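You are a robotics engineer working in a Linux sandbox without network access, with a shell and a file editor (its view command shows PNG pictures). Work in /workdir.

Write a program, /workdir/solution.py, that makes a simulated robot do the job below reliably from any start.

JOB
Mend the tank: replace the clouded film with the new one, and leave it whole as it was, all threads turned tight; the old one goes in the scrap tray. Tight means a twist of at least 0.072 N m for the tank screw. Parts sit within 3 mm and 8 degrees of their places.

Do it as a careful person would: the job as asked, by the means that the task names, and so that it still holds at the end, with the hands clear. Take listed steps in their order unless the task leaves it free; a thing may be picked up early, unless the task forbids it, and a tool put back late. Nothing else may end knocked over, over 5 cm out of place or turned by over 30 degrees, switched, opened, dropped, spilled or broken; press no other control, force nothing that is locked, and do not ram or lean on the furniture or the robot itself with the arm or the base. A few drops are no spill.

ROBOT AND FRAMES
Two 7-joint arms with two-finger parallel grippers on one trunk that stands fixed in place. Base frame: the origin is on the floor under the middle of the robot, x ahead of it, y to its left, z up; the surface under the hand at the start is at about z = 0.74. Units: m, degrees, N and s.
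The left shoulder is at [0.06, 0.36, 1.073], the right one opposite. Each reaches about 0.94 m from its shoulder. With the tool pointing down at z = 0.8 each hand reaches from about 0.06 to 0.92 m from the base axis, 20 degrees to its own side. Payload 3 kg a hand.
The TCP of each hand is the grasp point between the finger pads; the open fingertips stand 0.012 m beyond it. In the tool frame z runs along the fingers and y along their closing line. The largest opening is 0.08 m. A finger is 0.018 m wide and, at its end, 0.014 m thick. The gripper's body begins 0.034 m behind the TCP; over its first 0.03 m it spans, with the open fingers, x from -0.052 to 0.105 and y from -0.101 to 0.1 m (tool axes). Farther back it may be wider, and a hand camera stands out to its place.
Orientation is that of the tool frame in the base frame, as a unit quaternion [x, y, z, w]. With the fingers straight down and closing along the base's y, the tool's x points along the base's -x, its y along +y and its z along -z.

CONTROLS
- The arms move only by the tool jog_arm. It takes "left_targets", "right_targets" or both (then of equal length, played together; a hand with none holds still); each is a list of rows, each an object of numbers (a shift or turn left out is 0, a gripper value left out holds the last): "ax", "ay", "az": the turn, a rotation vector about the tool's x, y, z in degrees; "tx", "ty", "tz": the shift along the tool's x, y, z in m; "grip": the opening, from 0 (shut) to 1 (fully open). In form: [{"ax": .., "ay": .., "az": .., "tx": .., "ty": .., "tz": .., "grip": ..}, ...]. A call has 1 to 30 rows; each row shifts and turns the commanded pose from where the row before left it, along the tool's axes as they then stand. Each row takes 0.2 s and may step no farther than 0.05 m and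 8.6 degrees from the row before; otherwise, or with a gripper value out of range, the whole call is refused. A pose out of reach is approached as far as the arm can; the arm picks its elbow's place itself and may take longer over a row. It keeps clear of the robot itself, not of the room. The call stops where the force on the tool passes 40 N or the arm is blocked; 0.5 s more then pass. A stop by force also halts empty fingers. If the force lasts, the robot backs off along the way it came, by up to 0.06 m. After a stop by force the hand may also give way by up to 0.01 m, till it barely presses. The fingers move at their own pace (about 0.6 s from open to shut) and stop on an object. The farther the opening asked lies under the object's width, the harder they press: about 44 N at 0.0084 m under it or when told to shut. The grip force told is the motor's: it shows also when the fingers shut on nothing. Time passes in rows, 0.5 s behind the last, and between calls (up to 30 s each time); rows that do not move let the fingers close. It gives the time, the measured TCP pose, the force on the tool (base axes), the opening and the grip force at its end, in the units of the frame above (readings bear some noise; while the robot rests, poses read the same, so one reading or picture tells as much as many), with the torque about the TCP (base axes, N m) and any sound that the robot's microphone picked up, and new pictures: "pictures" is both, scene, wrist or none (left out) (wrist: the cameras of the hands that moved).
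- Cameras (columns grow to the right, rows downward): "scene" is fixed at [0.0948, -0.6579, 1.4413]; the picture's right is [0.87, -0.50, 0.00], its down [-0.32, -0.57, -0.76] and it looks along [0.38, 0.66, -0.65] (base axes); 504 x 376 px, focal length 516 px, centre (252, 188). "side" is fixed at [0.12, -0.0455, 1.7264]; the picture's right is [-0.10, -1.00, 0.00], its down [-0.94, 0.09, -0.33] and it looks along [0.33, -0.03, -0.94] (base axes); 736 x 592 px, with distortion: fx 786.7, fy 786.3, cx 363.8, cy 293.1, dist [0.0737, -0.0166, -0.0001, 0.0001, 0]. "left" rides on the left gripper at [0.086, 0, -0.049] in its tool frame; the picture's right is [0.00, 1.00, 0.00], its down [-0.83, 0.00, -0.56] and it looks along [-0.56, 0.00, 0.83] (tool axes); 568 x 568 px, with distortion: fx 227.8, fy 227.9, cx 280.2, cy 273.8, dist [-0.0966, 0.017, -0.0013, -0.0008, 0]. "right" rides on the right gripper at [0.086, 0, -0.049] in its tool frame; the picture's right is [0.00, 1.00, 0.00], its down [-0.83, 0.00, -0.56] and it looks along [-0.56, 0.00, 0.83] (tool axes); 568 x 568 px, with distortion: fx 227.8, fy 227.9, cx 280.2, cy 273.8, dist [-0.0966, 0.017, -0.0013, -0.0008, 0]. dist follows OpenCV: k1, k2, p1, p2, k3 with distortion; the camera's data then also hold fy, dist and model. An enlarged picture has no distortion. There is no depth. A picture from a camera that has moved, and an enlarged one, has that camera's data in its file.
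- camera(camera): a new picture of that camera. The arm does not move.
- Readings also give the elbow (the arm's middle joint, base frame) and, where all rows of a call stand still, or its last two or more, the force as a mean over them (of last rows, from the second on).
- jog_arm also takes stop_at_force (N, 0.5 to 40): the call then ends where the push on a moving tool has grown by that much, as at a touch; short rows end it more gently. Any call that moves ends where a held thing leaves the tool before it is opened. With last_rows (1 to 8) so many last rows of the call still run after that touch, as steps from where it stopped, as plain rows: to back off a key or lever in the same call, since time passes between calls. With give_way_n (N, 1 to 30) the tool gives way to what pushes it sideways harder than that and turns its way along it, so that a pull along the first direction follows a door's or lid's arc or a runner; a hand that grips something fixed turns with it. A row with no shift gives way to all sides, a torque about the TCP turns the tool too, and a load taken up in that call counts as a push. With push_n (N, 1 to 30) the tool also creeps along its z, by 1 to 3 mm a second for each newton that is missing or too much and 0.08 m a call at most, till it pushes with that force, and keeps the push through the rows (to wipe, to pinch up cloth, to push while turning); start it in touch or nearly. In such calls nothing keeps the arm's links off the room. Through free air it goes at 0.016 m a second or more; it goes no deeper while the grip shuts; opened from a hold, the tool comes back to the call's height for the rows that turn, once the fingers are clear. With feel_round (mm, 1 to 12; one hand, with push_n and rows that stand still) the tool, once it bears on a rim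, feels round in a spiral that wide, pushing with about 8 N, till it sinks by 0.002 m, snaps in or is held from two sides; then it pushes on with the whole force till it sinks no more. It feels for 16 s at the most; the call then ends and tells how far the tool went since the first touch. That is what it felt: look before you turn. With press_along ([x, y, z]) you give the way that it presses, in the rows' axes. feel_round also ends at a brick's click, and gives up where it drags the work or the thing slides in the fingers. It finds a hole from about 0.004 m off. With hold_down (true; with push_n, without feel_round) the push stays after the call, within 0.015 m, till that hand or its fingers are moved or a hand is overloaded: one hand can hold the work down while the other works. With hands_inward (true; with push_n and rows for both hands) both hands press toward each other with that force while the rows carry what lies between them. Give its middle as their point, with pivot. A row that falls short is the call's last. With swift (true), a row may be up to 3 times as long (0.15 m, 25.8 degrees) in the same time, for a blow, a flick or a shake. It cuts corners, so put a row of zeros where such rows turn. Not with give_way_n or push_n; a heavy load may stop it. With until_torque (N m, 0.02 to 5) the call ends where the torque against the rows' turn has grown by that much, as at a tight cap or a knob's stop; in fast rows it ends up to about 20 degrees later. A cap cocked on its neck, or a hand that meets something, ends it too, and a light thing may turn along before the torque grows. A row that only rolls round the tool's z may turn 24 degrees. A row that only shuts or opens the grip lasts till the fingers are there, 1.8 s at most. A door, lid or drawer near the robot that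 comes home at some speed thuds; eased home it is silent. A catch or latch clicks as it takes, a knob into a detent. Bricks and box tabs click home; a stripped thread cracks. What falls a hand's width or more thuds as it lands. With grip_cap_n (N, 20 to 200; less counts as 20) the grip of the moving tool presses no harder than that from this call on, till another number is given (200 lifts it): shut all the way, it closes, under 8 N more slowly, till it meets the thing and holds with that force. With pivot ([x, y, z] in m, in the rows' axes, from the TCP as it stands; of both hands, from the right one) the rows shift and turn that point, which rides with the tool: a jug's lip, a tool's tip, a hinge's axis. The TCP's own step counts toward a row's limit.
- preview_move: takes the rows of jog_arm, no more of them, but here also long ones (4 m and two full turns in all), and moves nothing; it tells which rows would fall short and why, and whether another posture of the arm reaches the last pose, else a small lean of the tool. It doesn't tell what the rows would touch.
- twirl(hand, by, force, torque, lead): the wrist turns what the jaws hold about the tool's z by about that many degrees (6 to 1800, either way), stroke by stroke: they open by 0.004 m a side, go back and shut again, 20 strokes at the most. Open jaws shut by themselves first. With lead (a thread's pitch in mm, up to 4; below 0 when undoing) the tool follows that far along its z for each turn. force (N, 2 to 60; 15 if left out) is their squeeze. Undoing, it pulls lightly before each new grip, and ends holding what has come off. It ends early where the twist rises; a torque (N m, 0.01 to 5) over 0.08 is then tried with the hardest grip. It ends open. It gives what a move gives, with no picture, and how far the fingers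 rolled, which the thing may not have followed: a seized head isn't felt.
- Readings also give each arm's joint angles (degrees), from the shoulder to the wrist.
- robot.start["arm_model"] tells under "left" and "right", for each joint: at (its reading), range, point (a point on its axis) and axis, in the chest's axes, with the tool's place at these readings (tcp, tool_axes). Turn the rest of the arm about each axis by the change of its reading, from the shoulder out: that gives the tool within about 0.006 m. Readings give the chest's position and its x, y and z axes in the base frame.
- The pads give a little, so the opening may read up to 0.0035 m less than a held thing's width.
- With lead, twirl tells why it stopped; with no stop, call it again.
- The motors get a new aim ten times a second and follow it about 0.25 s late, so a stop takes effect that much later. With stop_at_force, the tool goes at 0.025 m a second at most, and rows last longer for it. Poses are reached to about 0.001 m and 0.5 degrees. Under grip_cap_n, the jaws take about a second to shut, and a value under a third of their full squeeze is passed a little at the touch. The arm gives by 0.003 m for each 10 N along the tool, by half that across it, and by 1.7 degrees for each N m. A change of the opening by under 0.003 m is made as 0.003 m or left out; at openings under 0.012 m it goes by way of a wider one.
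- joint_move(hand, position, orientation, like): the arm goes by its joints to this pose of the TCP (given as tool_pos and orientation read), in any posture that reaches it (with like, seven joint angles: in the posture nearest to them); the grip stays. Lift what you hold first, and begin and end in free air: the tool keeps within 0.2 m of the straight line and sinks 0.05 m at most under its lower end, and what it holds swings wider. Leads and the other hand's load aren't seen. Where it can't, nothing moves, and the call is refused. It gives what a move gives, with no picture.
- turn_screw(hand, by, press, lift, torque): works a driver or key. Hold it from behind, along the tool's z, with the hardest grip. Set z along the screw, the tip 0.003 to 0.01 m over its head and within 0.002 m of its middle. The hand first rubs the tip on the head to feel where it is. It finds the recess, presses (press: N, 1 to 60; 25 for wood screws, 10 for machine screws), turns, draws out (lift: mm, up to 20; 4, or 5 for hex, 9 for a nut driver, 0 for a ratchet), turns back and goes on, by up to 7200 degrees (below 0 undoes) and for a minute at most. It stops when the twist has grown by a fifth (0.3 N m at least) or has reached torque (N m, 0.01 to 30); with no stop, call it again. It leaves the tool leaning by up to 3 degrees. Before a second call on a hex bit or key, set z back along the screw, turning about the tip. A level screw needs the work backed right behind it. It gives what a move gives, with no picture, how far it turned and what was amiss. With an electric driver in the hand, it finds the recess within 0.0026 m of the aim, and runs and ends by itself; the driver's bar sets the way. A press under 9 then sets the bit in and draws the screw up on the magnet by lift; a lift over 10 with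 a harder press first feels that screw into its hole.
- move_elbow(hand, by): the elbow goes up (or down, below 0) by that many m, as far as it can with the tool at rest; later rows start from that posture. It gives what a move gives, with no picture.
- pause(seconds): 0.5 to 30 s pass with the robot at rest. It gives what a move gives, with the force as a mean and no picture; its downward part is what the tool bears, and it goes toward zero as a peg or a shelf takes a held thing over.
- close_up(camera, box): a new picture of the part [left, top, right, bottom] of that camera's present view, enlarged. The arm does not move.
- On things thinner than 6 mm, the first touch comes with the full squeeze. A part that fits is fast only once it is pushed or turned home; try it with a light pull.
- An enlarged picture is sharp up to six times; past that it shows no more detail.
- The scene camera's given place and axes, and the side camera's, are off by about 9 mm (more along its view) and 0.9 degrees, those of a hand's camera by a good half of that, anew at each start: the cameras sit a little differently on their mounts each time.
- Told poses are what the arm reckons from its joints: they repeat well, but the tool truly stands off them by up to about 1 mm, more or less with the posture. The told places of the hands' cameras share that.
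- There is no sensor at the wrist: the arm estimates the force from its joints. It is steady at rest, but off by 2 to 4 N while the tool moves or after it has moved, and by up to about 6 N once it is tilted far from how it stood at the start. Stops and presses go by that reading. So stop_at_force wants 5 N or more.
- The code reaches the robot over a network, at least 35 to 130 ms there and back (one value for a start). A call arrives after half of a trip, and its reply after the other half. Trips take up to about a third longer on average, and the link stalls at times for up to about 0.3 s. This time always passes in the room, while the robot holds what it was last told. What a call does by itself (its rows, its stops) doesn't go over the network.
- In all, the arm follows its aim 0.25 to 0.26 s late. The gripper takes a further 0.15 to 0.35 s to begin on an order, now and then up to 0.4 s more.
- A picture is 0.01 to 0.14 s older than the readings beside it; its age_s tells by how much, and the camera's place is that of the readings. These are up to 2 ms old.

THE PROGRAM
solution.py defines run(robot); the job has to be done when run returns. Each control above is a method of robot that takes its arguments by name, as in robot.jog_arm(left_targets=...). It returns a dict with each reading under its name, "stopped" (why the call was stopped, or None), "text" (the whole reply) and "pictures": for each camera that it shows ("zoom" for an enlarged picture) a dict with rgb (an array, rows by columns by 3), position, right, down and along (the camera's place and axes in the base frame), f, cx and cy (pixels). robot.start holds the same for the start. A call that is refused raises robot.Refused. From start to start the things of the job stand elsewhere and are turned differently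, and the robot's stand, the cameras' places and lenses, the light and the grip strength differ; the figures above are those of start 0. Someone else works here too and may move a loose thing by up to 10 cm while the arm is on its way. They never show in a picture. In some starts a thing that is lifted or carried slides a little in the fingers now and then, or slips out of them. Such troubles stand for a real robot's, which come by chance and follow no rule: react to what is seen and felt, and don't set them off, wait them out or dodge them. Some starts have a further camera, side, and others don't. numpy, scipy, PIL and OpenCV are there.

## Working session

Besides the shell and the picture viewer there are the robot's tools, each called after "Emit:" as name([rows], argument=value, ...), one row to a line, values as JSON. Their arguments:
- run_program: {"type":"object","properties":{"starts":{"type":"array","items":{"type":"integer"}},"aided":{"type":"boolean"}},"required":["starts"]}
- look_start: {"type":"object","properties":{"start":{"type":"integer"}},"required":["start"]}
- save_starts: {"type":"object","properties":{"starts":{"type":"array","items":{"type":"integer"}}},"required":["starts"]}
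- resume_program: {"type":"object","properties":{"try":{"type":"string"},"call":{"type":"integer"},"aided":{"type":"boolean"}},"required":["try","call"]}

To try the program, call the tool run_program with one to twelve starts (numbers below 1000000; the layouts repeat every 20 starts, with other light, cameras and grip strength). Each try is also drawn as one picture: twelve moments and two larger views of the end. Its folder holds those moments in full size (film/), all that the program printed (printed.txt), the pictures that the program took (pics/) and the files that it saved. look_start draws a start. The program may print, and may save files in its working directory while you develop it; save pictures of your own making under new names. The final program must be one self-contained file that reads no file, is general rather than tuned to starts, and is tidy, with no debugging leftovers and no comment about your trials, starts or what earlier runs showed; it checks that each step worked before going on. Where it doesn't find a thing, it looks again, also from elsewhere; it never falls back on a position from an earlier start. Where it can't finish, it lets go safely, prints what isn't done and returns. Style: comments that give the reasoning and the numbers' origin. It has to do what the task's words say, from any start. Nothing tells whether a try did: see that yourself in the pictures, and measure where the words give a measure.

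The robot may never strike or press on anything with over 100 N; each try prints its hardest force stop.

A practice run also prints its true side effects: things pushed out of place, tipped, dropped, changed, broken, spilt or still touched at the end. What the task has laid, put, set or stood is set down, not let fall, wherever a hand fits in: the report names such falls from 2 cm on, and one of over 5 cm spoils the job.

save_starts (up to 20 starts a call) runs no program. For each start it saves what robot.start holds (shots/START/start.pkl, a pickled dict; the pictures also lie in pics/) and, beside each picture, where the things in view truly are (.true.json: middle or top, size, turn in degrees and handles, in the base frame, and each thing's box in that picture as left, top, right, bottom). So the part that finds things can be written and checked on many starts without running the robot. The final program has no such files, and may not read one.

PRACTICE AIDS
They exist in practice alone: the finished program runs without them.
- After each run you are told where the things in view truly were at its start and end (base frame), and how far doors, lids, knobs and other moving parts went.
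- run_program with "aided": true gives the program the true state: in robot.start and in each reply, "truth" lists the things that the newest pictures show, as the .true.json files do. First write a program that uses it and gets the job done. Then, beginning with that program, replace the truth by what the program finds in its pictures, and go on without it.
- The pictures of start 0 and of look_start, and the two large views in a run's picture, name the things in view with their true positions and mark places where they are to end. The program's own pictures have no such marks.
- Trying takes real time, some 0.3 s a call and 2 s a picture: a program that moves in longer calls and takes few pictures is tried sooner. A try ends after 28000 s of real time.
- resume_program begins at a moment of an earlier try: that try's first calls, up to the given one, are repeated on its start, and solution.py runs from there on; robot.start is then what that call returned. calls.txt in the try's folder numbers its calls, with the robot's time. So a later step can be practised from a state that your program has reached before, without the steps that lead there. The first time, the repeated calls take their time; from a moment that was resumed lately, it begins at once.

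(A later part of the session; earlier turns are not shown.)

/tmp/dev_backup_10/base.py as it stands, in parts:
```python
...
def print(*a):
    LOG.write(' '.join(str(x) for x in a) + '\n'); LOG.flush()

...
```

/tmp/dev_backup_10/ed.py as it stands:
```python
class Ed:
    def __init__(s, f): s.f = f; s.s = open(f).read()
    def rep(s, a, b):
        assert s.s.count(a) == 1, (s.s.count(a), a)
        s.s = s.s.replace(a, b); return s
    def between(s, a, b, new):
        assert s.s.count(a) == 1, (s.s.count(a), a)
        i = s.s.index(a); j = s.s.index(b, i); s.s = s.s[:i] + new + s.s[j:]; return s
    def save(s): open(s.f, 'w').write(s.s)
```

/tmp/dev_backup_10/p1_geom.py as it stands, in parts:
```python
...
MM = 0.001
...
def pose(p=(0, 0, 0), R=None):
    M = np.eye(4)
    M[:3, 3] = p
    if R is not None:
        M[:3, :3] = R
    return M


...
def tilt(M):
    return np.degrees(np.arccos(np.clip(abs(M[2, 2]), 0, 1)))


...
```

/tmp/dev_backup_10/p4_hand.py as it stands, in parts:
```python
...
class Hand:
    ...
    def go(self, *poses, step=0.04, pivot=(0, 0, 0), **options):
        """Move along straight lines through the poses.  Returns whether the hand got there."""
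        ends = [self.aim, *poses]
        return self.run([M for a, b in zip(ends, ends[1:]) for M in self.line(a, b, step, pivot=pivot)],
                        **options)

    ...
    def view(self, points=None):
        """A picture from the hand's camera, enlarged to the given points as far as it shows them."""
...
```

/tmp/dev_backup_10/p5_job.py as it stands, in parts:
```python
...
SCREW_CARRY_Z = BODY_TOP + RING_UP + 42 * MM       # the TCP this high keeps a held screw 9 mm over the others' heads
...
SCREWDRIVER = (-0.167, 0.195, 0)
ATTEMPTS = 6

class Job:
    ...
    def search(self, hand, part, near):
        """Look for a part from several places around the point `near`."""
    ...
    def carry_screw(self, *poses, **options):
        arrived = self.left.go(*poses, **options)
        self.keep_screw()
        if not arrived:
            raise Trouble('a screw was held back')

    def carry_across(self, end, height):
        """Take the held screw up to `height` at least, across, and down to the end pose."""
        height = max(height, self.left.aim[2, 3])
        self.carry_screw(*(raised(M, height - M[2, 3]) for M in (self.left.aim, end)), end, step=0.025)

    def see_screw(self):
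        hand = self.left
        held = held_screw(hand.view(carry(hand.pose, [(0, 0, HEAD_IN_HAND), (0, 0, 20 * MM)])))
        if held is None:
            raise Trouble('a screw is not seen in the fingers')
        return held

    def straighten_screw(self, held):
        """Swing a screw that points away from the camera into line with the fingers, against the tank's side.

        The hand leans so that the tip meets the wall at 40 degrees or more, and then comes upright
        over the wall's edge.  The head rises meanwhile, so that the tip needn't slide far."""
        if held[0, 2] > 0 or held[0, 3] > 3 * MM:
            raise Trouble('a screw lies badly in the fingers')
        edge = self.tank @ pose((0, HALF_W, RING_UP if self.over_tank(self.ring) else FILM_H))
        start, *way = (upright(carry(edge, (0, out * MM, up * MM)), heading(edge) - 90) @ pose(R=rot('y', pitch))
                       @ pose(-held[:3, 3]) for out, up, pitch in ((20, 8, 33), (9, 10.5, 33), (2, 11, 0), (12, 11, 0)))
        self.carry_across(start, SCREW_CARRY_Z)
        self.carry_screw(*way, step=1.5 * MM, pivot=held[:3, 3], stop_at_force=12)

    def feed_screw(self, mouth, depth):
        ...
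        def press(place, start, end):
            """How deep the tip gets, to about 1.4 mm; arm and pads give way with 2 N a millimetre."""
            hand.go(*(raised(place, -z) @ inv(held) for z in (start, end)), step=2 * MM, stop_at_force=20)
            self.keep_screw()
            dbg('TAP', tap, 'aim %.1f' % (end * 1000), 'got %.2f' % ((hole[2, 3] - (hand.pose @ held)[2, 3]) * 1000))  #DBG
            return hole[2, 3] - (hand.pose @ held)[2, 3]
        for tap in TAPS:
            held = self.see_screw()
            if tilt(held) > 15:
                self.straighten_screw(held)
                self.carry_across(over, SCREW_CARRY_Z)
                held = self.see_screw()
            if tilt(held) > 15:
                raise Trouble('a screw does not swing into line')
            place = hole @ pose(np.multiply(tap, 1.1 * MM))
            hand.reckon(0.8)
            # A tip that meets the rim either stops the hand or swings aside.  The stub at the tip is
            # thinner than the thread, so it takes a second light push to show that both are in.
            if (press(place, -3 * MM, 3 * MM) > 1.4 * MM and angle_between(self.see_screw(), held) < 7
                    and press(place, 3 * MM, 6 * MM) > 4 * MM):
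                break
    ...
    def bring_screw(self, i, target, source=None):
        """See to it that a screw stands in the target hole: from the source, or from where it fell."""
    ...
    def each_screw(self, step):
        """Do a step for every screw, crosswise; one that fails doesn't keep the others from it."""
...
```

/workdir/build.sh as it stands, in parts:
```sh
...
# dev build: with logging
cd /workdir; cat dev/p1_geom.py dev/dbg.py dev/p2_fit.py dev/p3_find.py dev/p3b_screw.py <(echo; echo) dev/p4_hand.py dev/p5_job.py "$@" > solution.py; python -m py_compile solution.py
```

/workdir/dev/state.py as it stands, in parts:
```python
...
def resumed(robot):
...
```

```bash
cd /workdir && for f in dev/x1[0-9].py dev/x20.py; do echo "== $f"; grep -v '^\s*$' $f | head -14 | cut -c1-170; done | head -170; cat L T R | head -30
```

```text
== dev/x10.py
def run(robot):
    robot = Counted(robot); job = Job(robot); L, R = job.left, job.right
    job.find_tank(); job.calibrate(L); save(job, 'cal')
    c = job.tank[:3, 3] * (1, 1, 0) + (-0.195, 0.22, 0.765)
    for yaw, dz in ((-90, 0.06), (0, 0.06), (-180, 0.06), (0, 0.035)):
        L.travel(upright(c + (0, 0, dz), yaw), 0.85); L.view(); L.view(carry(pose(c), corners(0.025, 0.065)))
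    Rm = rot('z', 0) @ DOWN @ rot('y', 30)
    L.travel(pose(c + (0, 0, 0.14) - Rm @ CAMERA[:3, 3], Rm), 0.85); L.view(carry(pose(c), corners(0.02, 0.06))); L.view(carry(pose(c), corners(0.01, 0.02)))
== dev/x11.py
def run(robot):
    job = resumed(robot); hand = job.left; hand.aim = hand.pose
    _N['call'] = 382
    spots = [carry(job.ring, (*xy, 0)) for xy in SCREW_XY]
    i = int(np.argmin([np.linalg.norm(s[:2] - hand.pose[:2, 3]) for s in spots])); spot = hand.pose[:3, 3].copy(); spot[2] = 0.786
    hand.view()
    for k in range(14):
        hand.go(raised(hand.aim, -0.35 * MM))
        if k % 2: peek(job, spot, 'down')
    for k in range(6):
        hand.go(raised(hand.aim, 1 * MM))
    peek(job, spot, 'up')
    for k in range(3):
        hand.go(raised(hand.aim, 1.5 * MM))
== dev/x12.py
def run(robot):
    job = resumed(robot); hand = job.left
    rnd = np.random.default_rng(_N['call'])
    hand.view()
    for i in range(4):
        try:
            job.return_screw(i)
            for k in range(6):
                mouth = job.over_screw(i)
                dbg('TRIAL', i, k)
                job.take_screw(mouth, FED)
                off = np.r_[rnd.uniform(-0.6, 0.6, 2), 0] * MM
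                dbg('OFF', off * 1000)
                job.feed_screw(mouth + off, FED)
== dev/x13.py
def hole_shot(job, mouth, tag):
    keep(job.left.view([mouth, mouth + (0, 0, 12 * MM)]), tag, mouth=mouth)
def sweep(job):
    hand = job.left; hand.grip(0.08)
    for dx in (-0.15, 0.01):
        for dy in (0.2, 0.0):
            c = job.tank[:3, 3] + (dx, dy, 0); c[2] = 0.752
            hand.travel(upright((c[0] + 0.05, c[1], 0.91), 0), 0.91)
            keep(hand.view(c + corners(0.09, 0.11)), 'sweep', centre=c, tank=job.tank)
def run(robot):
    job = resumed(robot); hand = job.left
    rnd = np.random.default_rng(_N['call'])
    hand.view()
    for i, rel in enumerate([(-0.12, 0.13), (0.0, 0.02), (-0.15, 0.22), (-0.068, 0.03)]):
== dev/x14.py
def run(robot):
    job = resumed(robot); hand = job.left
    rnd = np.random.default_rng(_N['call'])
    hand.view()
    places = [(-0.10, 0.13), (0.0, 0.02), (-0.15, 0.2), (-0.075, 0.03)]
    for i, rel in enumerate(places):
        mouth = job.over_socket(i)
        job.take_screw(mouth, STRIP_H)
        p = job.tank[:3, 3] + (*rel, 0); p[2] = 0.825
        hand.travel(upright(p, rnd.uniform(-150, 0)) @ pose(R=rot('y', 0 if i == 3 else rnd.uniform(8, 20))), 0.828)
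        hand.grip(0.03)
    hand.grip(0.08)
    for dx in (-0.2, -0.12, -0.04, 0.04):
        for dy in (0.28, 0.2, 0.12, 0.04, -0.04):
== dev/x15.py
def run(robot):
    job = resumed(robot); hand = job.left
    rnd = np.random.default_rng(_N['call'] + SEED)
    hand.view()
    for i, rel in enumerate(PLACES):
        dbg('STEP drop', i, rel)
        head = job.head_in(*job.socket(i))
        job.take_screw(head)
        p = job.tank[:3, 3] + (*rel[:2], 0); p[2] = 0.825
        hand.travel(upright(p, rnd.uniform(-150, 0)) @ pose(R=rot('y', rel[2])), 0.828)
        hand.grip(0.03); job.last_held = hand.pose[:3, 3]
        for attempt in range(ATTEMPTS):
            try:
                job.bring_screw(i, job.ring_hole, job.socket); print('screw', i, 'is in after', attempt + 1, 'attempts'); break
== dev/x16.py
def run(robot):
    robot = Counted(robot); job = Job(robot); hand = job.left
    st = STATES[WHICH]
    for k, v in st.items():
        if k not in ('mounts', 'aims', 'call', 'lens'): setattr(job, k, v)
    job.left.mount, job.right.mount = st['mounts']; _N['call'] = CALL
    job.last_held = np.array(LAST)
    hand.view()
    for attempt in range(ATTEMPTS):
        try:
            job.bring_screw(I, job.ring_hole, job.socket); print('screw', I, 'is in after', attempt + 1, 'attempts'); break
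        except Trouble as t:
            print(t); hand.let_go(SCREW_GAPE)
            if isinstance(t, Lost): break
== dev/x17.py
def run(robot):
    robot = Counted(robot); job = Job(robot); R = job.right
    def driver(r):
        tr = r['truth']; tr = tr['things'] if isinstance(tr, dict) else tr
        return [t for t in tr if 'screwdriver' in t['name']]
    d = np.array(driver(robot.start)[0]['centre'])
    R.grip(0)
    for deg in (0, -30, -50, -70, -90):
        u = rot('z', deg)[:, 0]; yaw = 90 + deg
        a = upright((*(d + 0.05 * u)[:2], 0.845), yaw)
        R.travel(a, 0.9)
        R.go(upright((*(d + 0.019 * u)[:2], 0.845), yaw), step=2 * MM, stop_at_force=5)
        R.go(a, step=4 * MM)
        t = driver(robot.camera(camera='scene'))
== dev/x18.py
def run(robot):
    robot = Counted(robot); job = Job(robot); L = job.left
    def show(tag):
        print(tag, np.round(L.pose[:3, 3], 3), round(L.yaw(L.pose)), 'J', L.reading('joint angles'), 'elbow', L.reading('elbow'), L.reply.get('stopped'))
        print('    TEXT', L.reply['text'].split('time_s')[0][:400].replace('\n', ' | '))
    print([ (j['range']) for j in robot.start.get('arm_model', {}).get('left', {}).get('joints', [])] if 'arm_model' in robot.start else list(robot.start))
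    show('start')
    print('right', job.right.pose[:3, 3], job.right.reading('elbow'))
    def preview(end):
        rows, _ = L.rows(L.line(L.aim, end))
        print('PREVIEW', robot.preview_move(left_targets=rows[:30])['text'][:700])
    end = upright((0.5495, -0.147, 0.87), 0)
    preview(end)
    L.go(end); show('far'); print(L.reply['text'])
== dev/x19.py
def run(robot):
    robot = Counted(robot); job = Job(robot); L = job.left
    L.posture = np.array([13.8, 10.6, 5.0, 111.0, -1.1, 58.5, 19.3])
    def show(tag):
        print(tag, np.round(L.pose[:3, 3], 3), round(L.yaw(L.pose)), 'J', L.reading('joint angles'), 'elbow', L.reading('elbow'), L.reply.get('stopped'), L.reply['time_s'
    show('start')
    L.unwind(); show('unwound'); print(L.reply['text'][-500:])
    for p, yaw in (((0.5495, -0.147, 0.87), 0), ((0.573, -0.076, 0.83), -80)):
        L.travel(upright(p, yaw), 0.87); show('at')
    import itertools
    rng = np.random.default_rng(0)
    for k in range(40):
        p = (rng.uniform(0.33, 0.55), rng.uniform(-0.147, 0.32), 0.87); yaw = rng.choice([0, -90, -170, 30])
        try: L.travel(upright(p, yaw), 0.87); show('at')
== dev/x20.py
def run(robot):
    robot = Counted(robot); job = Job(robot); L = job.left
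    def show(tag):
        t = [l for l in L.reply['text'].splitlines() if 'reach' in l or 'elbow ' in l or 'short' in l]
        print(tag, np.round(L.pose[:3, 3], 3), round(L.yaw(L.pose)), 'J', L.reading('joint angles'), 'E', L.reading('elbow'), L.reply.get('stopped'), t, [k for k in L.rep
    def preview(end):
        rows, _ = L.rows(L.line(L.aim, end))
        print('PREVIEW', robot.preview_move(left_targets=rows[:30])['text'][:300])
    show('start')
    end = upright((0.346, 0.388, 0.801), -80)
    L.go(raised(end, 0.169), end); show('over'); L.aim = L.pose
    preview(end); preview(upright((0.34, 0.15, 0.8), -80)); preview(raised(end, -0.027))
    for by in (-0.04, -0.04):
        L.reply = robot.move_elbow(hand='left', by=by); L.aim = L.pose; show('elbow %s' % by)
#!/bin/bash
# L run from to [width]: log lines of calls from..to
awk -v a=$2 -v b=$3 '{n=substr($1,2)+0; if(n>=a && n<=b) print}' runs/$1/log.txt | sed -E "s/ +/ /g; s/\[ /[/g; s/ \]/]/g; s/'//g" | cut -c1-${4:-260}
#!/bin/bash
# T run from to [width]: compact log with screws' truth only
./L $1 $2 $3 700 | grep -vE " fit " | sed -E 's/head \[[^]]*\] axis \[[^]]*\] //; s/paint.*//; s/M \[[^]]*\] //; s/J7 [-0-9.]* //; s/\((film|bluecl|clouded),[^)]*\),?//g; s/tanksc,//g; s/\{stops so far.*//; s/ \(the readings.*//; s/; the commanded.*//' | grep -v "truth \[\]" | cut -c1-${4:-240}
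#!/bin/bash
# R run [from to]: recovery log
grep -E "STEP|PRINT|SCREW|MEASURED|stopped|truth" runs/$1/log.txt | awk -v a=${2:-0} -v b=${3:-99999} '{n=substr($1,2)+0; if(n>=a && n<=b) print}' | sed -E "s/ +/ /g; s/\[ /[/g; s/ \]/]/g; s/'//g; s/\((film|bluecl|clouded|resint),[^)]*\),?//g; s/tanksc,//g; s/err \[[^]]*\] //; s/M \[[^]]*\] //; s/F \[[^]]*\] //; s/\{stop_at_force[^}]*\} //; s/\(the readings.*//; s/head \[[^]]*\] axis \[[^]]*\] //; s/\{stopped: \"?stopped in row [0-9]+ \(left hand\): the force on the tool//; s/as much as was asked.*/asked/" | grep -v "truth \[\]" | cut -c1-170
```

```bash
cd /workdir && cat > /tmp/res.py <<'EOF'
import glob, re
for f in sorted(glob.glob('runs/0[3-5]*/log.txt')):
    prev = None
    for l in open(f):
        m = re.search(r'SCREW .* held \[(.*)\]', l)
        if m:
            v = [float(x) for x in m.group(1).split()]
            if prev and prev[4] < -30 and abs(v[4]-prev[4]) > 15: print(f.split('/')[1], l.split(']')[0], 'before', prev[0], prev[4], 'after', v[0], v[4])
            prev = v
EOF
python /tmp/res.py; cat runs/05[0-6]*/printed.txt runs/04[5-9]*/printed.txt | sort | uniq -c | sort -rn | cut -c1-160 | head -30
```

```text
033_start25 [856 1486 before 0.71 -59.0 after -3.06 -82.34
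033_start25 [861 1500 before -3.06 -82.34 after -4.22 -5.28
033_start25 [1051 1816 before 1.08 -81.58 after 0.33 -7.78
034_start30 [399 752 before 1.14 -83.62 after -0.98 6.06
034_start30 [870 1575 before 1.32 -82.27 after 0.55 -0.7
034_start30 [960 1726 before 1.11 -81.96 after 1.01 -5.15
035_start30 [1016 1630 before 1.24 -73.76 after -0.17 2.58
035_start30 [1101 1764 before 0.85 -82.77 after 0.06 -1.71
035_start30 [1189 1913 before 1.84 -82.99 after 1.14 -4.23
036_start30 [448 823 before 1.66 -82.55 after 0.44 -0.68
041_start48 [289 604 before 0.76 -83.98 after 0.9 -7.41
050_start115 [370 726 before 1.89 -81.63 after 2.21 -4.17
050_start142 [398 706 before 1.32 -80.78 after 1.93 -7.7
054_start150 [365 710 before 1.55 -81.72 after 0.23 -1.13
055_start147 [875 1423 before 1.33 -83.26 after 0.43 -2.7
     35 The tank is mended.
      8     TEXT 
      6 the left hand could not get to [0.34 0.15 0.8 ]; trying again
      5 a screw is no longer held by its head; trying again
      5 a screw does not go down; trying again
      4 the new film does not go down; putting it back
      4 the left hand could not get to [ 0.57 -0.08  0.83]; trying again
      3 the fingers met something on their way to the clamp ring; looking again
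      3 a screw lies badly in the fingers; trying again
      3 a screw does not swing into line; trying again
      3 PREVIEW left hand would fall short: row 1 (row 1: joint 4 at its end (1 is at the shoulder); short by 0.037 m and 0.0 degrees; another posture of the ar
      3 PREVIEW left hand would fall short: row 1 (row 1: joint 4 at its end (1 is at the shoulder); short by 0.01 m and 0.0 degrees; another posture of the arm
      2 the new film slipped or was held back; looking again
      2 the new film does not go down; looking again
      2 the left hand could not get to [ 0.55 -0.15  0.87]; trying again
      2 the clamp ring slipped or was held back; looking again
      2 stops so far: 3, the hardest at 40 N
      2 right_opening: 0.0397
      2 right_joint angles: [-4.1, -39.8, -7.3, 158.3, -5.4, 61.4, -7.0]
      2 right_grasp_force: 0.0
      2 right_elbow: [-0.08, -0.3609, 1.3681]
      2 elbow -0.04 [0.35 0.39 0.81] -80 J [ 67.6  -4.  -82.7 173.6 -30.4   8.2 -64.8] E [0.13 0.4  1.39] None ['left hand out of reach, approached as far as th
      2 at [0.35 0.39 0.81] -80 J [ 67.6  -4.  -82.7 173.6 -30.4   8.2 -64.8] E [0.13 0.4  1.39] None ['left hand out of reach, approached as far as the arm can
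      2 a screw was held back; trying again
      2 PREVIEW left hand would fall short: row 3, 7 (row 3: joint 1 at its end (1 is at the shoulder); short by 0.002 m and 4.0 degrees; another posture of the
      1 up touch [1.1 0.5 3.7] [580.8  97.3 790.3] -80 J [ 48  35 -20 118  22  31 -68] E [0.24 0.2  1.29] out -0.06 None []
      1 up touch [-1.   3.4  4.7] [480.8 151.4 790.3] -80 J [ 50  22 -20 141  24  19 -71] E [0.2  0.23 1.33] out -0.05 None []
      1 up [ 420.1  360.  1099.7] 0 J [ 29 -39 -25 147 -16  70  15] E [-0.04  0.46  1.37] out 0.10 None []
      1 up [ 420  360 1100] 0 J [  0 -35   0 148   0  67   0] out 0.00  
      1 up [ 0.55 -0.08  0.91] 0 J [163.6 -83.8 -89.3  96.  -84.1  89.9  79.8] elbow [0.39 0.37 1.11] None
```

```bash
cd /workdir && python - <<'EOF'
import sys; sys.path.insert(0,'dev')
from ed import Ed
e = Ed('dev/p5_job.py')
e.rep('''    def straighten_screw(self, held):
''', '''    def straighten_screw(self, held, farther):
''')
e.rep('''        over the wall's edge.  The head rises meanwhile, so that the tip needn't slide far."""''',
'''        over the wall's edge, or `farther`.  The head rises meanwhile, so that the tip needn't slide far."""''')
e.rep('''                       @ pose(-held[:3, 3]) for out, up, pitch in ((20, 8, 33), (9, 10.5, 33), (2, 11, 0), (12, 11, 0)))
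        self.carry_across(start, SCREW_CARRY_Z)
        self.carry_screw(*way, step=1.5 * MM, pivot=held[:3, 3], stop_at_force=12)
''', '''                       @ pose(-held[:3, 3]) for out, up, pitch in ((20, 8, 33), (9, 10.5, 33), (2 - farther / MM, 11, 0)))
        self.carry_across(start, SCREW_CARRY_Z)
        self.left.go(*way, step=1.5 * MM, pivot=held[:3, 3], stop_at_force=15)
        self.carry_screw(pose(10 * MM * edge[:3, 1]) @ self.left.aim, step=3 * MM)
''')
e.rep('''            if tilt(held) > 15:
                self.straighten_screw(held)
                self.carry_across(over, SCREW_CARRY_Z)
                held = self.see_screw()
''', '''            for farther in (0, 1.5 * MM, 3 * MM):          # the harder the grip, the more the arm gives way
                if tilt(held) > 15:
                    self.straighten_screw(held, farther)
                    self.carry_across(over, SCREW_CARRY_Z)
                    held = self.see_screw()
''')
e.rep('ATTEMPTS = 6', 'ATTEMPTS = 10')
e.save()
EOF
cat > dev/x23.py <<'EOF'


def run(robot):
    job = resumed(robot)
    for h in (job.left, job.right): h.aim = h.pose
    job.left.view()
    job.bring_screw(0, job.socket, job.ring_hole); print('screw is in')
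    job.each_screw(lambda i: job.bring_screw(i, job.socket, job.ring_hole)); save(job, 'refit_ring')
EOF
python dev/mkstate.py /tmp/st205.pkl > dev/state.py; ./build.sh dev/state.py dev/x23.py
```

```text
(no output)
```

Emit:
resume_program(try="056_start205", call=380, aided=true)

```text
start 205: the program crashed; ended at 787 s after 35 calls; force stops 0; side effects: none; picture: runs/057_start205/film.png
truly, at the start (base frame, m): film middle [0.513, 0.254, 0.766], turned -148.0 degrees; blue clamp ring middle [0.53, 0.025, 0.782], turned -90.0 degrees; tank screw middle [0.483, 0.075, 0.78], turned -90.0 degrees; tank screw middle [0.483, -0.025, 0.78], turned -90.0 degrees; tank screw middle [0.577, 0.075, 0.78], turned -90.0 degrees; tank screw middle [0.577, -0.025, 0.78], turned -90.0 degrees; clouded film middle [0.53, 0.025, 0.783], turned -90.0 degrees; scrap tray top [0.5, -0.205, 0.753], turned 90.0 degrees; scrap tray middle [0.5, -0.205, 0.76], turned -90.0 degrees; resin tank leaflet middle [0.75, -0.013, 0.873], turned -89.0 degrees; resin tank body middle [0.53, 0.025, 0.769], turned -90.0 degrees; stubby screwdriver middle [0.335, -0.142, 0.797], turned 95.0 degrees; teal work t-shirt middle [0.799, 0.416, 0.781], its own corners (two of the hem, then the upper outer ends) [[0.843, 0.551, 0.742], [0.817, 0.415, 0.741], [0.722, 0.501, 0.743], [0.877, 0.485, 0.741]], the middle of its top edge [0.79, 0.276, 0.749], 13% lying open; resin tank parts board middle [0.46, 0.025, 0.759], turned -90.0 degrees; folded teal t-shirt middle [0.476, 0.541, 0.769], turned -89.0 degrees; folded teal t-shirt middle [0.493, 0.546, 0.749], turned -91.0 degrees
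truly, at the end (base frame, m): film middle [0.531, 0.027, 0.783], turned 90.0 degrees; blue clamp ring middle [0.385, 0.006, 0.753], turned -90.0 degrees; tank screw middle [0.393, 0.185, 0.758], turned -77.0 degrees; tank screw middle [0.339, -0.044, 0.758], turned 33.0 degrees; tank screw middle [0.432, 0.056, 0.758], turned -104.0 degrees; tank screw middle [0.433, -0.044, 0.758], turned 162.0 degrees; clouded film middle [0.498, -0.204, 0.761], turned 0.0 degrees; scrap tray top [0.501, -0.203, 0.753], turned 90.0 degrees; resin tank parts board middle [0.46, 0.027, 0.759], turned -90.0 degrees; resin tank body middle [0.531, 0.027, 0.769], turned -90.0 degrees; folded teal t-shirt middle [0.476, 0.541, 0.769], turned -89.0 degrees; stubby screwdriver middle [0.335, -0.14, 0.797], turned 95.0 degrees; folded teal t-shirt middle [0.493, 0.546, 0.749], turned -91.0 degrees; scrap tray middle [0.501, -0.203, 0.76], turned -90.0 degrees; resin tank leaflet middle [0.75, -0.013, 0.873], turned -89.0 degrees
Traceback (most recent call last):
  File "solution.py", line 1809, in run
    job.bring_screw(0, job.socket, job.ring_hole); print('screw is in')
    ~~~~~~~~~~~~~~~^^^^^^^^^^^^^^^^^^^^^^^^^^^^^^
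  File "solution.py", line 1462, in bring_screw
    self.feed_screw(mouth, depth)
    ~~~~~~~~~~~~~~~^^^^^^^^^^^^^^
  File "solution.py", line 1417, in feed_screw
    self.carry_across(over, SCREW_CARRY_Z)
    ~~~~~~~~~~~~~~~~~^^^^^^^^^^^^^^^^^^^^^
  File "solution.py", line 1375, in carry_across
    self.carry_screw(*(raised(M, height - M[2, 3]) for M in (self.left.aim, end)), end, step=0.025)
    ~~~~~~~~~~~~~~~~^^^^^^^^^^^^^^^^^^^^^^^^^^^^^^^^^^^^^^^^^^^^^^^^^^^^^^^^^^^^^^^^^^^^^^^^^^^^^^^
  File "solution.py", line 1368, in carry_screw
    self.keep_screw()
    ~~~~~~~~~~~~~~~^^
  File "solution.py", line 1364, in keep_screw
    raise Trouble('a screw is no longer held by its head')
<run_path>.Trouble: a screw is no longer held by its head
```

```bash
cd /workdir; ./T 057_start205 380 420 250; git status 2>/dev/null | head -3; diff <(cat /tmp/dev_backup_10/p5_job.py) dev/p5_job.py
```

```text
[382 732] DRIVER ([0.335, -0.14, 0.797], 95.0, 83)
[382 732] truth [([0.389,0.048,0.752],112.0,80),([0.339,-0.044,0.758],33.0,0),([0.432,0.056,0.758],-104.0,0),([0.433,-0.044,0.758],162.0,0),(resint,[0.531,0.027,0.769],-90.0,0)]
[383 734] l 8 at [343.4 293.4 799.4] yaw -80 err [-1.39 -0.12 -0.82 -0.25 0.06 0.14] F [-0.3 -1.6 1.] open 15.9/0 J1 -70 elbow 1.33 JJ [-70 -31 106 166 81 30 -122] EE [0.07 0.16 1.33] 
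[384 735] l 1 at [345.2 293.3 800.4] yaw -80 err [0.41 -0.22 0.18 -0.25 0.06 0.14] F [0. -1.8 -0.3] open 15.9/0 J1 -70 elbow 1.33 JJ [-70 -31 105 166 81 30 -121] EE [0.07 0.16 1.33] 
[388 737] HOLE score -0.04 off [-0.39 1.2 5.76] axis [-0.23 -0.08 -0.97]
[389 740] l 8 at [338.3 56. 797.2] yaw -80 err [0.43 -0.16 -0.68 0.16 0.01 -0.02] F [0.5 -0.2 0.6] open 15.9/0 J1 -56 elbow 1.29 JJ [-56 -40 116 146 71 37 -81] EE [-0.01 0.13 1.29] 
[393 742] HOLE score -0.03 off [3.43 2.46 7.2] axis [0.04 -0.22 -0.98]
[394 744] l 1 at [338.5 56.4 797.2] yaw -80 err [0.5 0.29 -0.48 0.11 0.01 -0.02] F [0.6 -0.3 0.6] open 80.1/0 J1 -56 elbow 1.29 JJ [-56 -40 116 146 71 37 -81] EE [-0. 0.13 1.29] 
[395 748] l 14 at [383.9 44.4 869.9] yaw 0 err [0.9 -0.6 -0.1 0.46 0.23 0.23] F [-1.5 0.4 0.8] open 80.1/0 J1 -50 elbow 1.27 JJ [-50 -50 98 141 66 56 0] EE [-0.04 0.12 1.27] 
[397 749] FREE score 0.23 shine 0.90 head [383.29 44.96 754.37] axis [0.84 0.53 -0.14]
[397 749] FREE score 0.13 shine 0.94 head [371.8 46.12 778.57] axis [0.83 0.41 -0.39]
[398 752] l 6 at [438.1 2.5 869.2] yaw 30 err [0.38 -0.4 -0.8 0.22 0.06 0.02] F [-0.3 0.3 -0.4] open 80.1/0 J1 -61 elbow 1.23 JJ [-61 -57 102 128 68 62 30] EE [-0. 0.08 1.23] 
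[400 753] FREE score 0.22 shine 0.89 head [384.11 45.36 752.81] axis [0.85 0.49 -0.16]
[401 755] l 8 at [375. 45.4 870.] yaw -18 err [0.55 0.24 0. -0.1 0.13 -0.34] F [1. -1.4 1.] open 80.1/0 J1 -48 elbow 1.28 JJ [-48 -47 98 142 65 53 -17] EE [-0.04 0.13 1.28] 
[403 756] FREE score 0.28 shine 0.91 head [384.71 44.55 751.98] axis [0.84 0.52 -0.16]
[403 756] MEASURED 2 [383.95 44.88 753.67] [0.84 0.5 -0.19] miss 0.09 length 17.5
[404 758] l 1 at [375.1 45.5 870.] yaw -18 err [0.48 0.26 0. -0.07 0.09 -0.13] F [0.9 -1.2 1.] open 17.7/0 J1 -48 elbow 1.28 JJ [-48 -47 98 142 65 53 -17] EE [-0.04 0.13 1.28] 
[405 761] l 10 at [384.7 45.3 791.7] yaw 31 err [0.75 0.42 -0.47 0. 0. 0.01] F [0.8 0.1 0.8] open 17.7/0 J1 -58 elbow 1.22 JJ [-58 -58 111 138 80 53 24] EE [-0.03 0.08 1.22] 
[406 765] l 15 {stop_at_force: 8} at [384.4 44.9 762.3] yaw 31 err [0.45 0.02 0.13 0. 0. -0.13] F [-0.2 0. 2.9] open 17.7/0 J1 -61 elbow 1.20 JJ [-61 -60 116 136 84 52 22] EE [-0.02 0.07 1.2] 
[407 766] l 1 at [384.4 45. 762.3] yaw 31 err [0.45 0.12 0.13 0. 0. -0.13] F [0.4 -0.3 1.8] open 7.8/43 J1 -61 elbow 1.20 JJ [-61 -60 116 136 84 52 22] EE [-0.02 0.07 1.2] 
[408 769] l 11 {stop_at_force: 15} at [384.2 45.6 828.3] yaw 31 err [0.25 0.72 0.3 0. 0. 0.01] F [0.5 -0.4 -1.1] open 7.8/43 J1 -54 elbow 1.24 JJ [-54 -55 105 140 75 55 26] EE [-0.04 0.09 1.24] 
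[409 773] l 17 at [345.3 293.6 788.3] yaw -80 err [0.35 0.27 -0.2 -0.06 -0.25 0.14] F [0. -1.1 1.] open 7.8/43 J1 -72 elbow 1.31 JJ [-72 -36 110 164 87 33 -125] EE [0.07 0.14 1.31] 
[411 774] truth [([0.345,0.287,0.779],0.0,82)]
[411 774] SCREW score 0.45 held [0.59 0.05 7.77 1.91 -82.3 1.67]
[412 779] l 19 at [459.3 28.8 791.5] yaw -1 err [0.32 0.49 0.12 -0.13 0.1 -0.13] F [-2.5 1. 1.2] open 7.8/43 J1 -94 elbow 1.19 JJ [-94 -61 119 106 63 90 -4] EE [0.15 0.07 1.19] 
[413 783] l 16 {stop_at_force: 15} at [472.6 27.6 799.3] yaw -1 err [-0.24 -0.63 3.34 0. 0.11 -0.26] F [-6.4 -2.3 8.7] open 7.8/43 J1 -72 elbow 1.19 JJ [-72 -63 111 124 76 58 -8] EE [0.04 0.06 1.19] 
[414 784] l 4 at [463.6 28.6 795.7] yaw -0 err [0.76 0.31 -0.26 0.11 -0.11 -0.15] F [-0.3 -0.5 -0.8] open 7.8/43 J1 -70 elbow 1.19 JJ [-70 -62 112 126 77 58 -8] EE [0.03 0.06 1.19] 
[415 787] l 16 at [377. 223.5 827.4] yaw -59 err [32.05 -69.83 38.9 -0.09 0.07 20.82] F [0.4 -1.5 1.] open 0.0/33 J1 -58 elbow 1.28 JJ [-58 -46 98 158 77 47 -87] EE [0. 0.12 1.28] {stopped: stopped in row 11 (left hand): the held thing left the tool
20c20
< ATTEMPTS = 6
---
> ATTEMPTS = 10
373c373
<     def straighten_screw(self, held):
---
>     def straighten_screw(self, held, farther):
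377c377
<         over the wall's edge.  The head rises meanwhile, so that the tip needn't slide far."""
---
>         over the wall's edge, or `farther`.  The head rises meanwhile, so that the tip needn't slide far."""
382c382
<                        @ pose(-held[:3, 3]) for out, up, pitch in ((20, 8, 33), (9, 10.5, 33), (2, 11, 0), (12, 11, 0)))
---
>                        @ pose(-held[:3, 3]) for out, up, pitch in ((20, 8, 33), (9, 10.5, 33), (2 - farther / MM, 11, 0)))
384c384,385
<         self.carry_screw(*way, step=1.5 * MM, pivot=held[:3, 3], stop_at_force=12)
---
>         self.left.go(*way, step=1.5 * MM, pivot=held[:3, 3], stop_at_force=15)
>         self.carry_screw(pose(10 * MM * edge[:3, 1]) @ self.left.aim, step=3 * MM)
402,405c403,407
<             if tilt(held) > 15:
<                 self.straighten_screw(held)
<                 self.carry_across(over, SCREW_CARRY_Z)
<                 held = self.see_screw()
---
>             for farther in (0, 1.5 * MM, 3 * MM):          # the harder the grip, the more the arm gives way
>                 if tilt(held) > 15:
>                     self.straighten_screw(held, farther)
>                     self.carry_across(over, SCREW_CARRY_Z)
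>                     held = self.see_screw()
```

```bash
cd /workdir && cat > dev/x23.py <<'EOF'


def run(robot):
    job = resumed(robot)
    for h in (job.left, job.right): h.aim = h.pose
    job.left.view()
    job.each_screw(lambda i: job.bring_screw(i, job.socket, job.ring_hole)); save(job, 'refit_ring'); print('stowed')
EOF
./build.sh dev/state.py dev/x23.py
```

```text
(no output)
```

Emit:
resume_program(try="056_start205", call=380, aided=true)

```text
start 205: the program ran to its end; ended at 932 s after 160 calls; force stops 0; side effects: none; picture: runs/058_start205/film.png
truly, at the start (base frame, m): film middle [0.513, 0.254, 0.766], turned -148.0 degrees; blue clamp ring middle [0.53, 0.025, 0.782], turned -90.0 degrees; tank screw middle [0.483, 0.075, 0.78], turned -90.0 degrees; tank screw middle [0.483, -0.025, 0.78], turned -90.0 degrees; tank screw middle [0.577, 0.075, 0.78], turned -90.0 degrees; tank screw middle [0.577, -0.025, 0.78], turned -90.0 degrees; clouded film middle [0.53, 0.025, 0.783], turned -90.0 degrees; scrap tray top [0.5, -0.205, 0.753], turned 90.0 degrees; scrap tray middle [0.5, -0.205, 0.76], turned -90.0 degrees; resin tank leaflet middle [0.75, -0.013, 0.873], turned -89.0 degrees; resin tank body middle [0.53, 0.025, 0.769], turned -90.0 degrees; stubby screwdriver middle [0.335, -0.142, 0.797], turned 95.0 degrees; teal work t-shirt middle [0.799, 0.416, 0.781], its own corners (two of the hem, then the upper outer ends) [[0.843, 0.551, 0.742], [0.817, 0.415, 0.741], [0.722, 0.501, 0.743], [0.877, 0.485, 0.741]], the middle of its top edge [0.79, 0.276, 0.749], 13% lying open; resin tank parts board middle [0.46, 0.025, 0.759], turned -90.0 degrees; folded teal t-shirt middle [0.476, 0.541,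 0.769], turned -89.0 degrees; folded teal t-shirt middle [0.493, 0.546, 0.749], turned -91.0 degrees
truly, at the end (base frame, m): film middle [0.531, 0.027, 0.783], turned 90.0 degrees; blue clamp ring middle [0.385, 0.006, 0.753], turned -90.0 degrees; tank screw middle [0.346, 0.191, 0.758], turned 31.0 degrees; tank screw middle [0.344, 0.225, 0.758], turned -104.0 degrees; tank screw middle [0.345, 0.259, 0.758], turned 162.0 degrees; clouded film middle [0.498, -0.204, 0.761], turned 0.0 degrees; scrap tray top [0.501, -0.203, 0.753], turned 90.0 degrees; resin tank parts board middle [0.46, 0.027, 0.759], turned -90.0 degrees; resin tank body middle [0.531, 0.027, 0.769], turned -90.0 degrees; stubby screwdriver middle [0.335, -0.14, 0.797], turned 95.0 degrees; scrap tray middle [0.501, -0.203, 0.76], turned -90.0 degrees; folded teal t-shirt middle [0.476, 0.541, 0.769], turned -89.0 degrees; folded teal t-shirt middle [0.493, 0.546, 0.749], turned -91.0 degrees; resin tank leaflet middle [0.75, -0.013, 0.873], turned -89.0 degrees
stowed
```

```bash
cd /workdir; grep -E "SCREW|PRINT|stop_at_force': 15|stopped" runs/058_start205/log.txt | sed -E "s/ +/ /g; s/head \[[^]]*\] axis \[[^]]*\] //; s/M \[[^]]*\] //; s/J7.*EE \[[^]]*\]//" | cut -c1-200 | head -40; grep truth runs/058_start205/log.txt | tail -12 | cut -c1-260
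```

```text
[407 768] l 12 {'stop_at_force': 15} at [383.6 45.2 827.7] yaw 32 err [-0.25 0.22 -0.3 -0.08 -0.14 0.04] F [ 0.7 0.7 -0.1] open 7.8/43  
[410 774] SCREW score 0.44 held [ 0.13 0.06 7.94 2.67 -81.44 2.3 ]
[412 782] l 16 {'stop_at_force': 15} at [471.3 26.7 799.1] yaw -0 err [-1.08 -1.53 2.97 0. 0.23 -0.03] F [-6.8 -2.3 9.4] open 7.8/43  
[416 789] SCREW score 0.42 held [ 1.51 0.02 7.83 -0.08 -17.89 -0.01]
[418 798] l 17 {'stop_at_force': 15} at [475. 27.7 795.5] yaw -0 err [-0.25 -0.55 -0.52 -0. -0.11 -0.15] F [-4.1 -0.4 1.3] open 7.8/43  
[422 804] SCREW score 0.50 held [ 1.33 0.01 8.6 -1.14 1.75 0.02]
[425 807] SCREW score 0.48 held [-1.92 -0.07 10.77 -0.73 -4.59 -0.03]
[449 834] SCREW score 0.52 held [-1.05 0.02 7.84 -2.7 -0.25 -0.01]
[453 838] SCREW score 0.50 held [-0.8 0.02 7.54 -1.75 -0.57 -0.01]
[456 842] SCREW score 0.41 held [-0.65 -0. 7.5 -2.16 -0.17 -0. ]
[480 867] SCREW score 0.54 held [-1.81 0.02 6.71 1.65 -0.01 0. ]
[483 870] SCREW score 0.41 held [-1.89 0.01 6.8 1.31 -0.64 0.01]
[507 897] SCREW score 0.56 held [-1.01 -0. 6.13 1.1 0.03 -0. ]
[511 901] SCREW score 0.49 held [-1.62 -0.02 6.47 0.47 0.35 -0. ]
[515 905] SCREW score 0.51 held [-1.45 0. 6.29 0.85 0.2 -0. ]
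[519 910] SCREW score 0.53 held [-1.46 -0. 6.23 1.31 0.25 -0. ]
[523 914] SCREW score 0.55 held [-1.36 0.02 6.13 1.09 0.4 -0. ]
[527 918] SCREW score 0.54 held [-1.03 0.02 5.84 1.57 0.81 -0.01]
[531 922] SCREW score 0.54 held [-1.17 0.01 5.95 1.6 0.85 -0.01]
[534 925] SCREW score 0.44 held [-1.68 -0.01 6.26 1.76 0.46 -0.01]
[540 932] PRINT stowed
[480 867]       truth [(tanksc,[0.345,0.224,0.775],-104.0,2),(tanksc,[0.345,0.259,0.758],162.0,0)]
[483 870]       truth [(tanksc,[0.345,0.225,0.765],-104.0,1)]
[489 878]       truth [(tanksc,[0.344,0.225,0.758],-104.0,0)]
[507 897]       truth [(tanksc,[0.344,0.191,0.775],32.0,2)]
[511 901]       truth [(tanksc,[0.344,0.193,0.773],32.0,0)]
[515 905]       truth [(tanksc,[0.344,0.192,0.773],32.0,1)]
[519 910]       truth [(tanksc,[0.344,0.194,0.774],32.0,1)]
[523 914]       truth [(tanksc,[0.343,0.193,0.773],32.0,1)]
[527 918]       truth [(tanksc,[0.345,0.193,0.773],32.0,1)]
[531 922]       truth [(tanksc,[0.343,0.191,0.773],32.0,1)]
[534 925]       truth [(tanksc,[0.345,0.191,0.765],32.0,1)]
[540 932]       truth [(tanksc,[0.345,0.293,0.758],-35.0,0),(tanksc,[0.346,0.191,0.758],31.0,0)]
```

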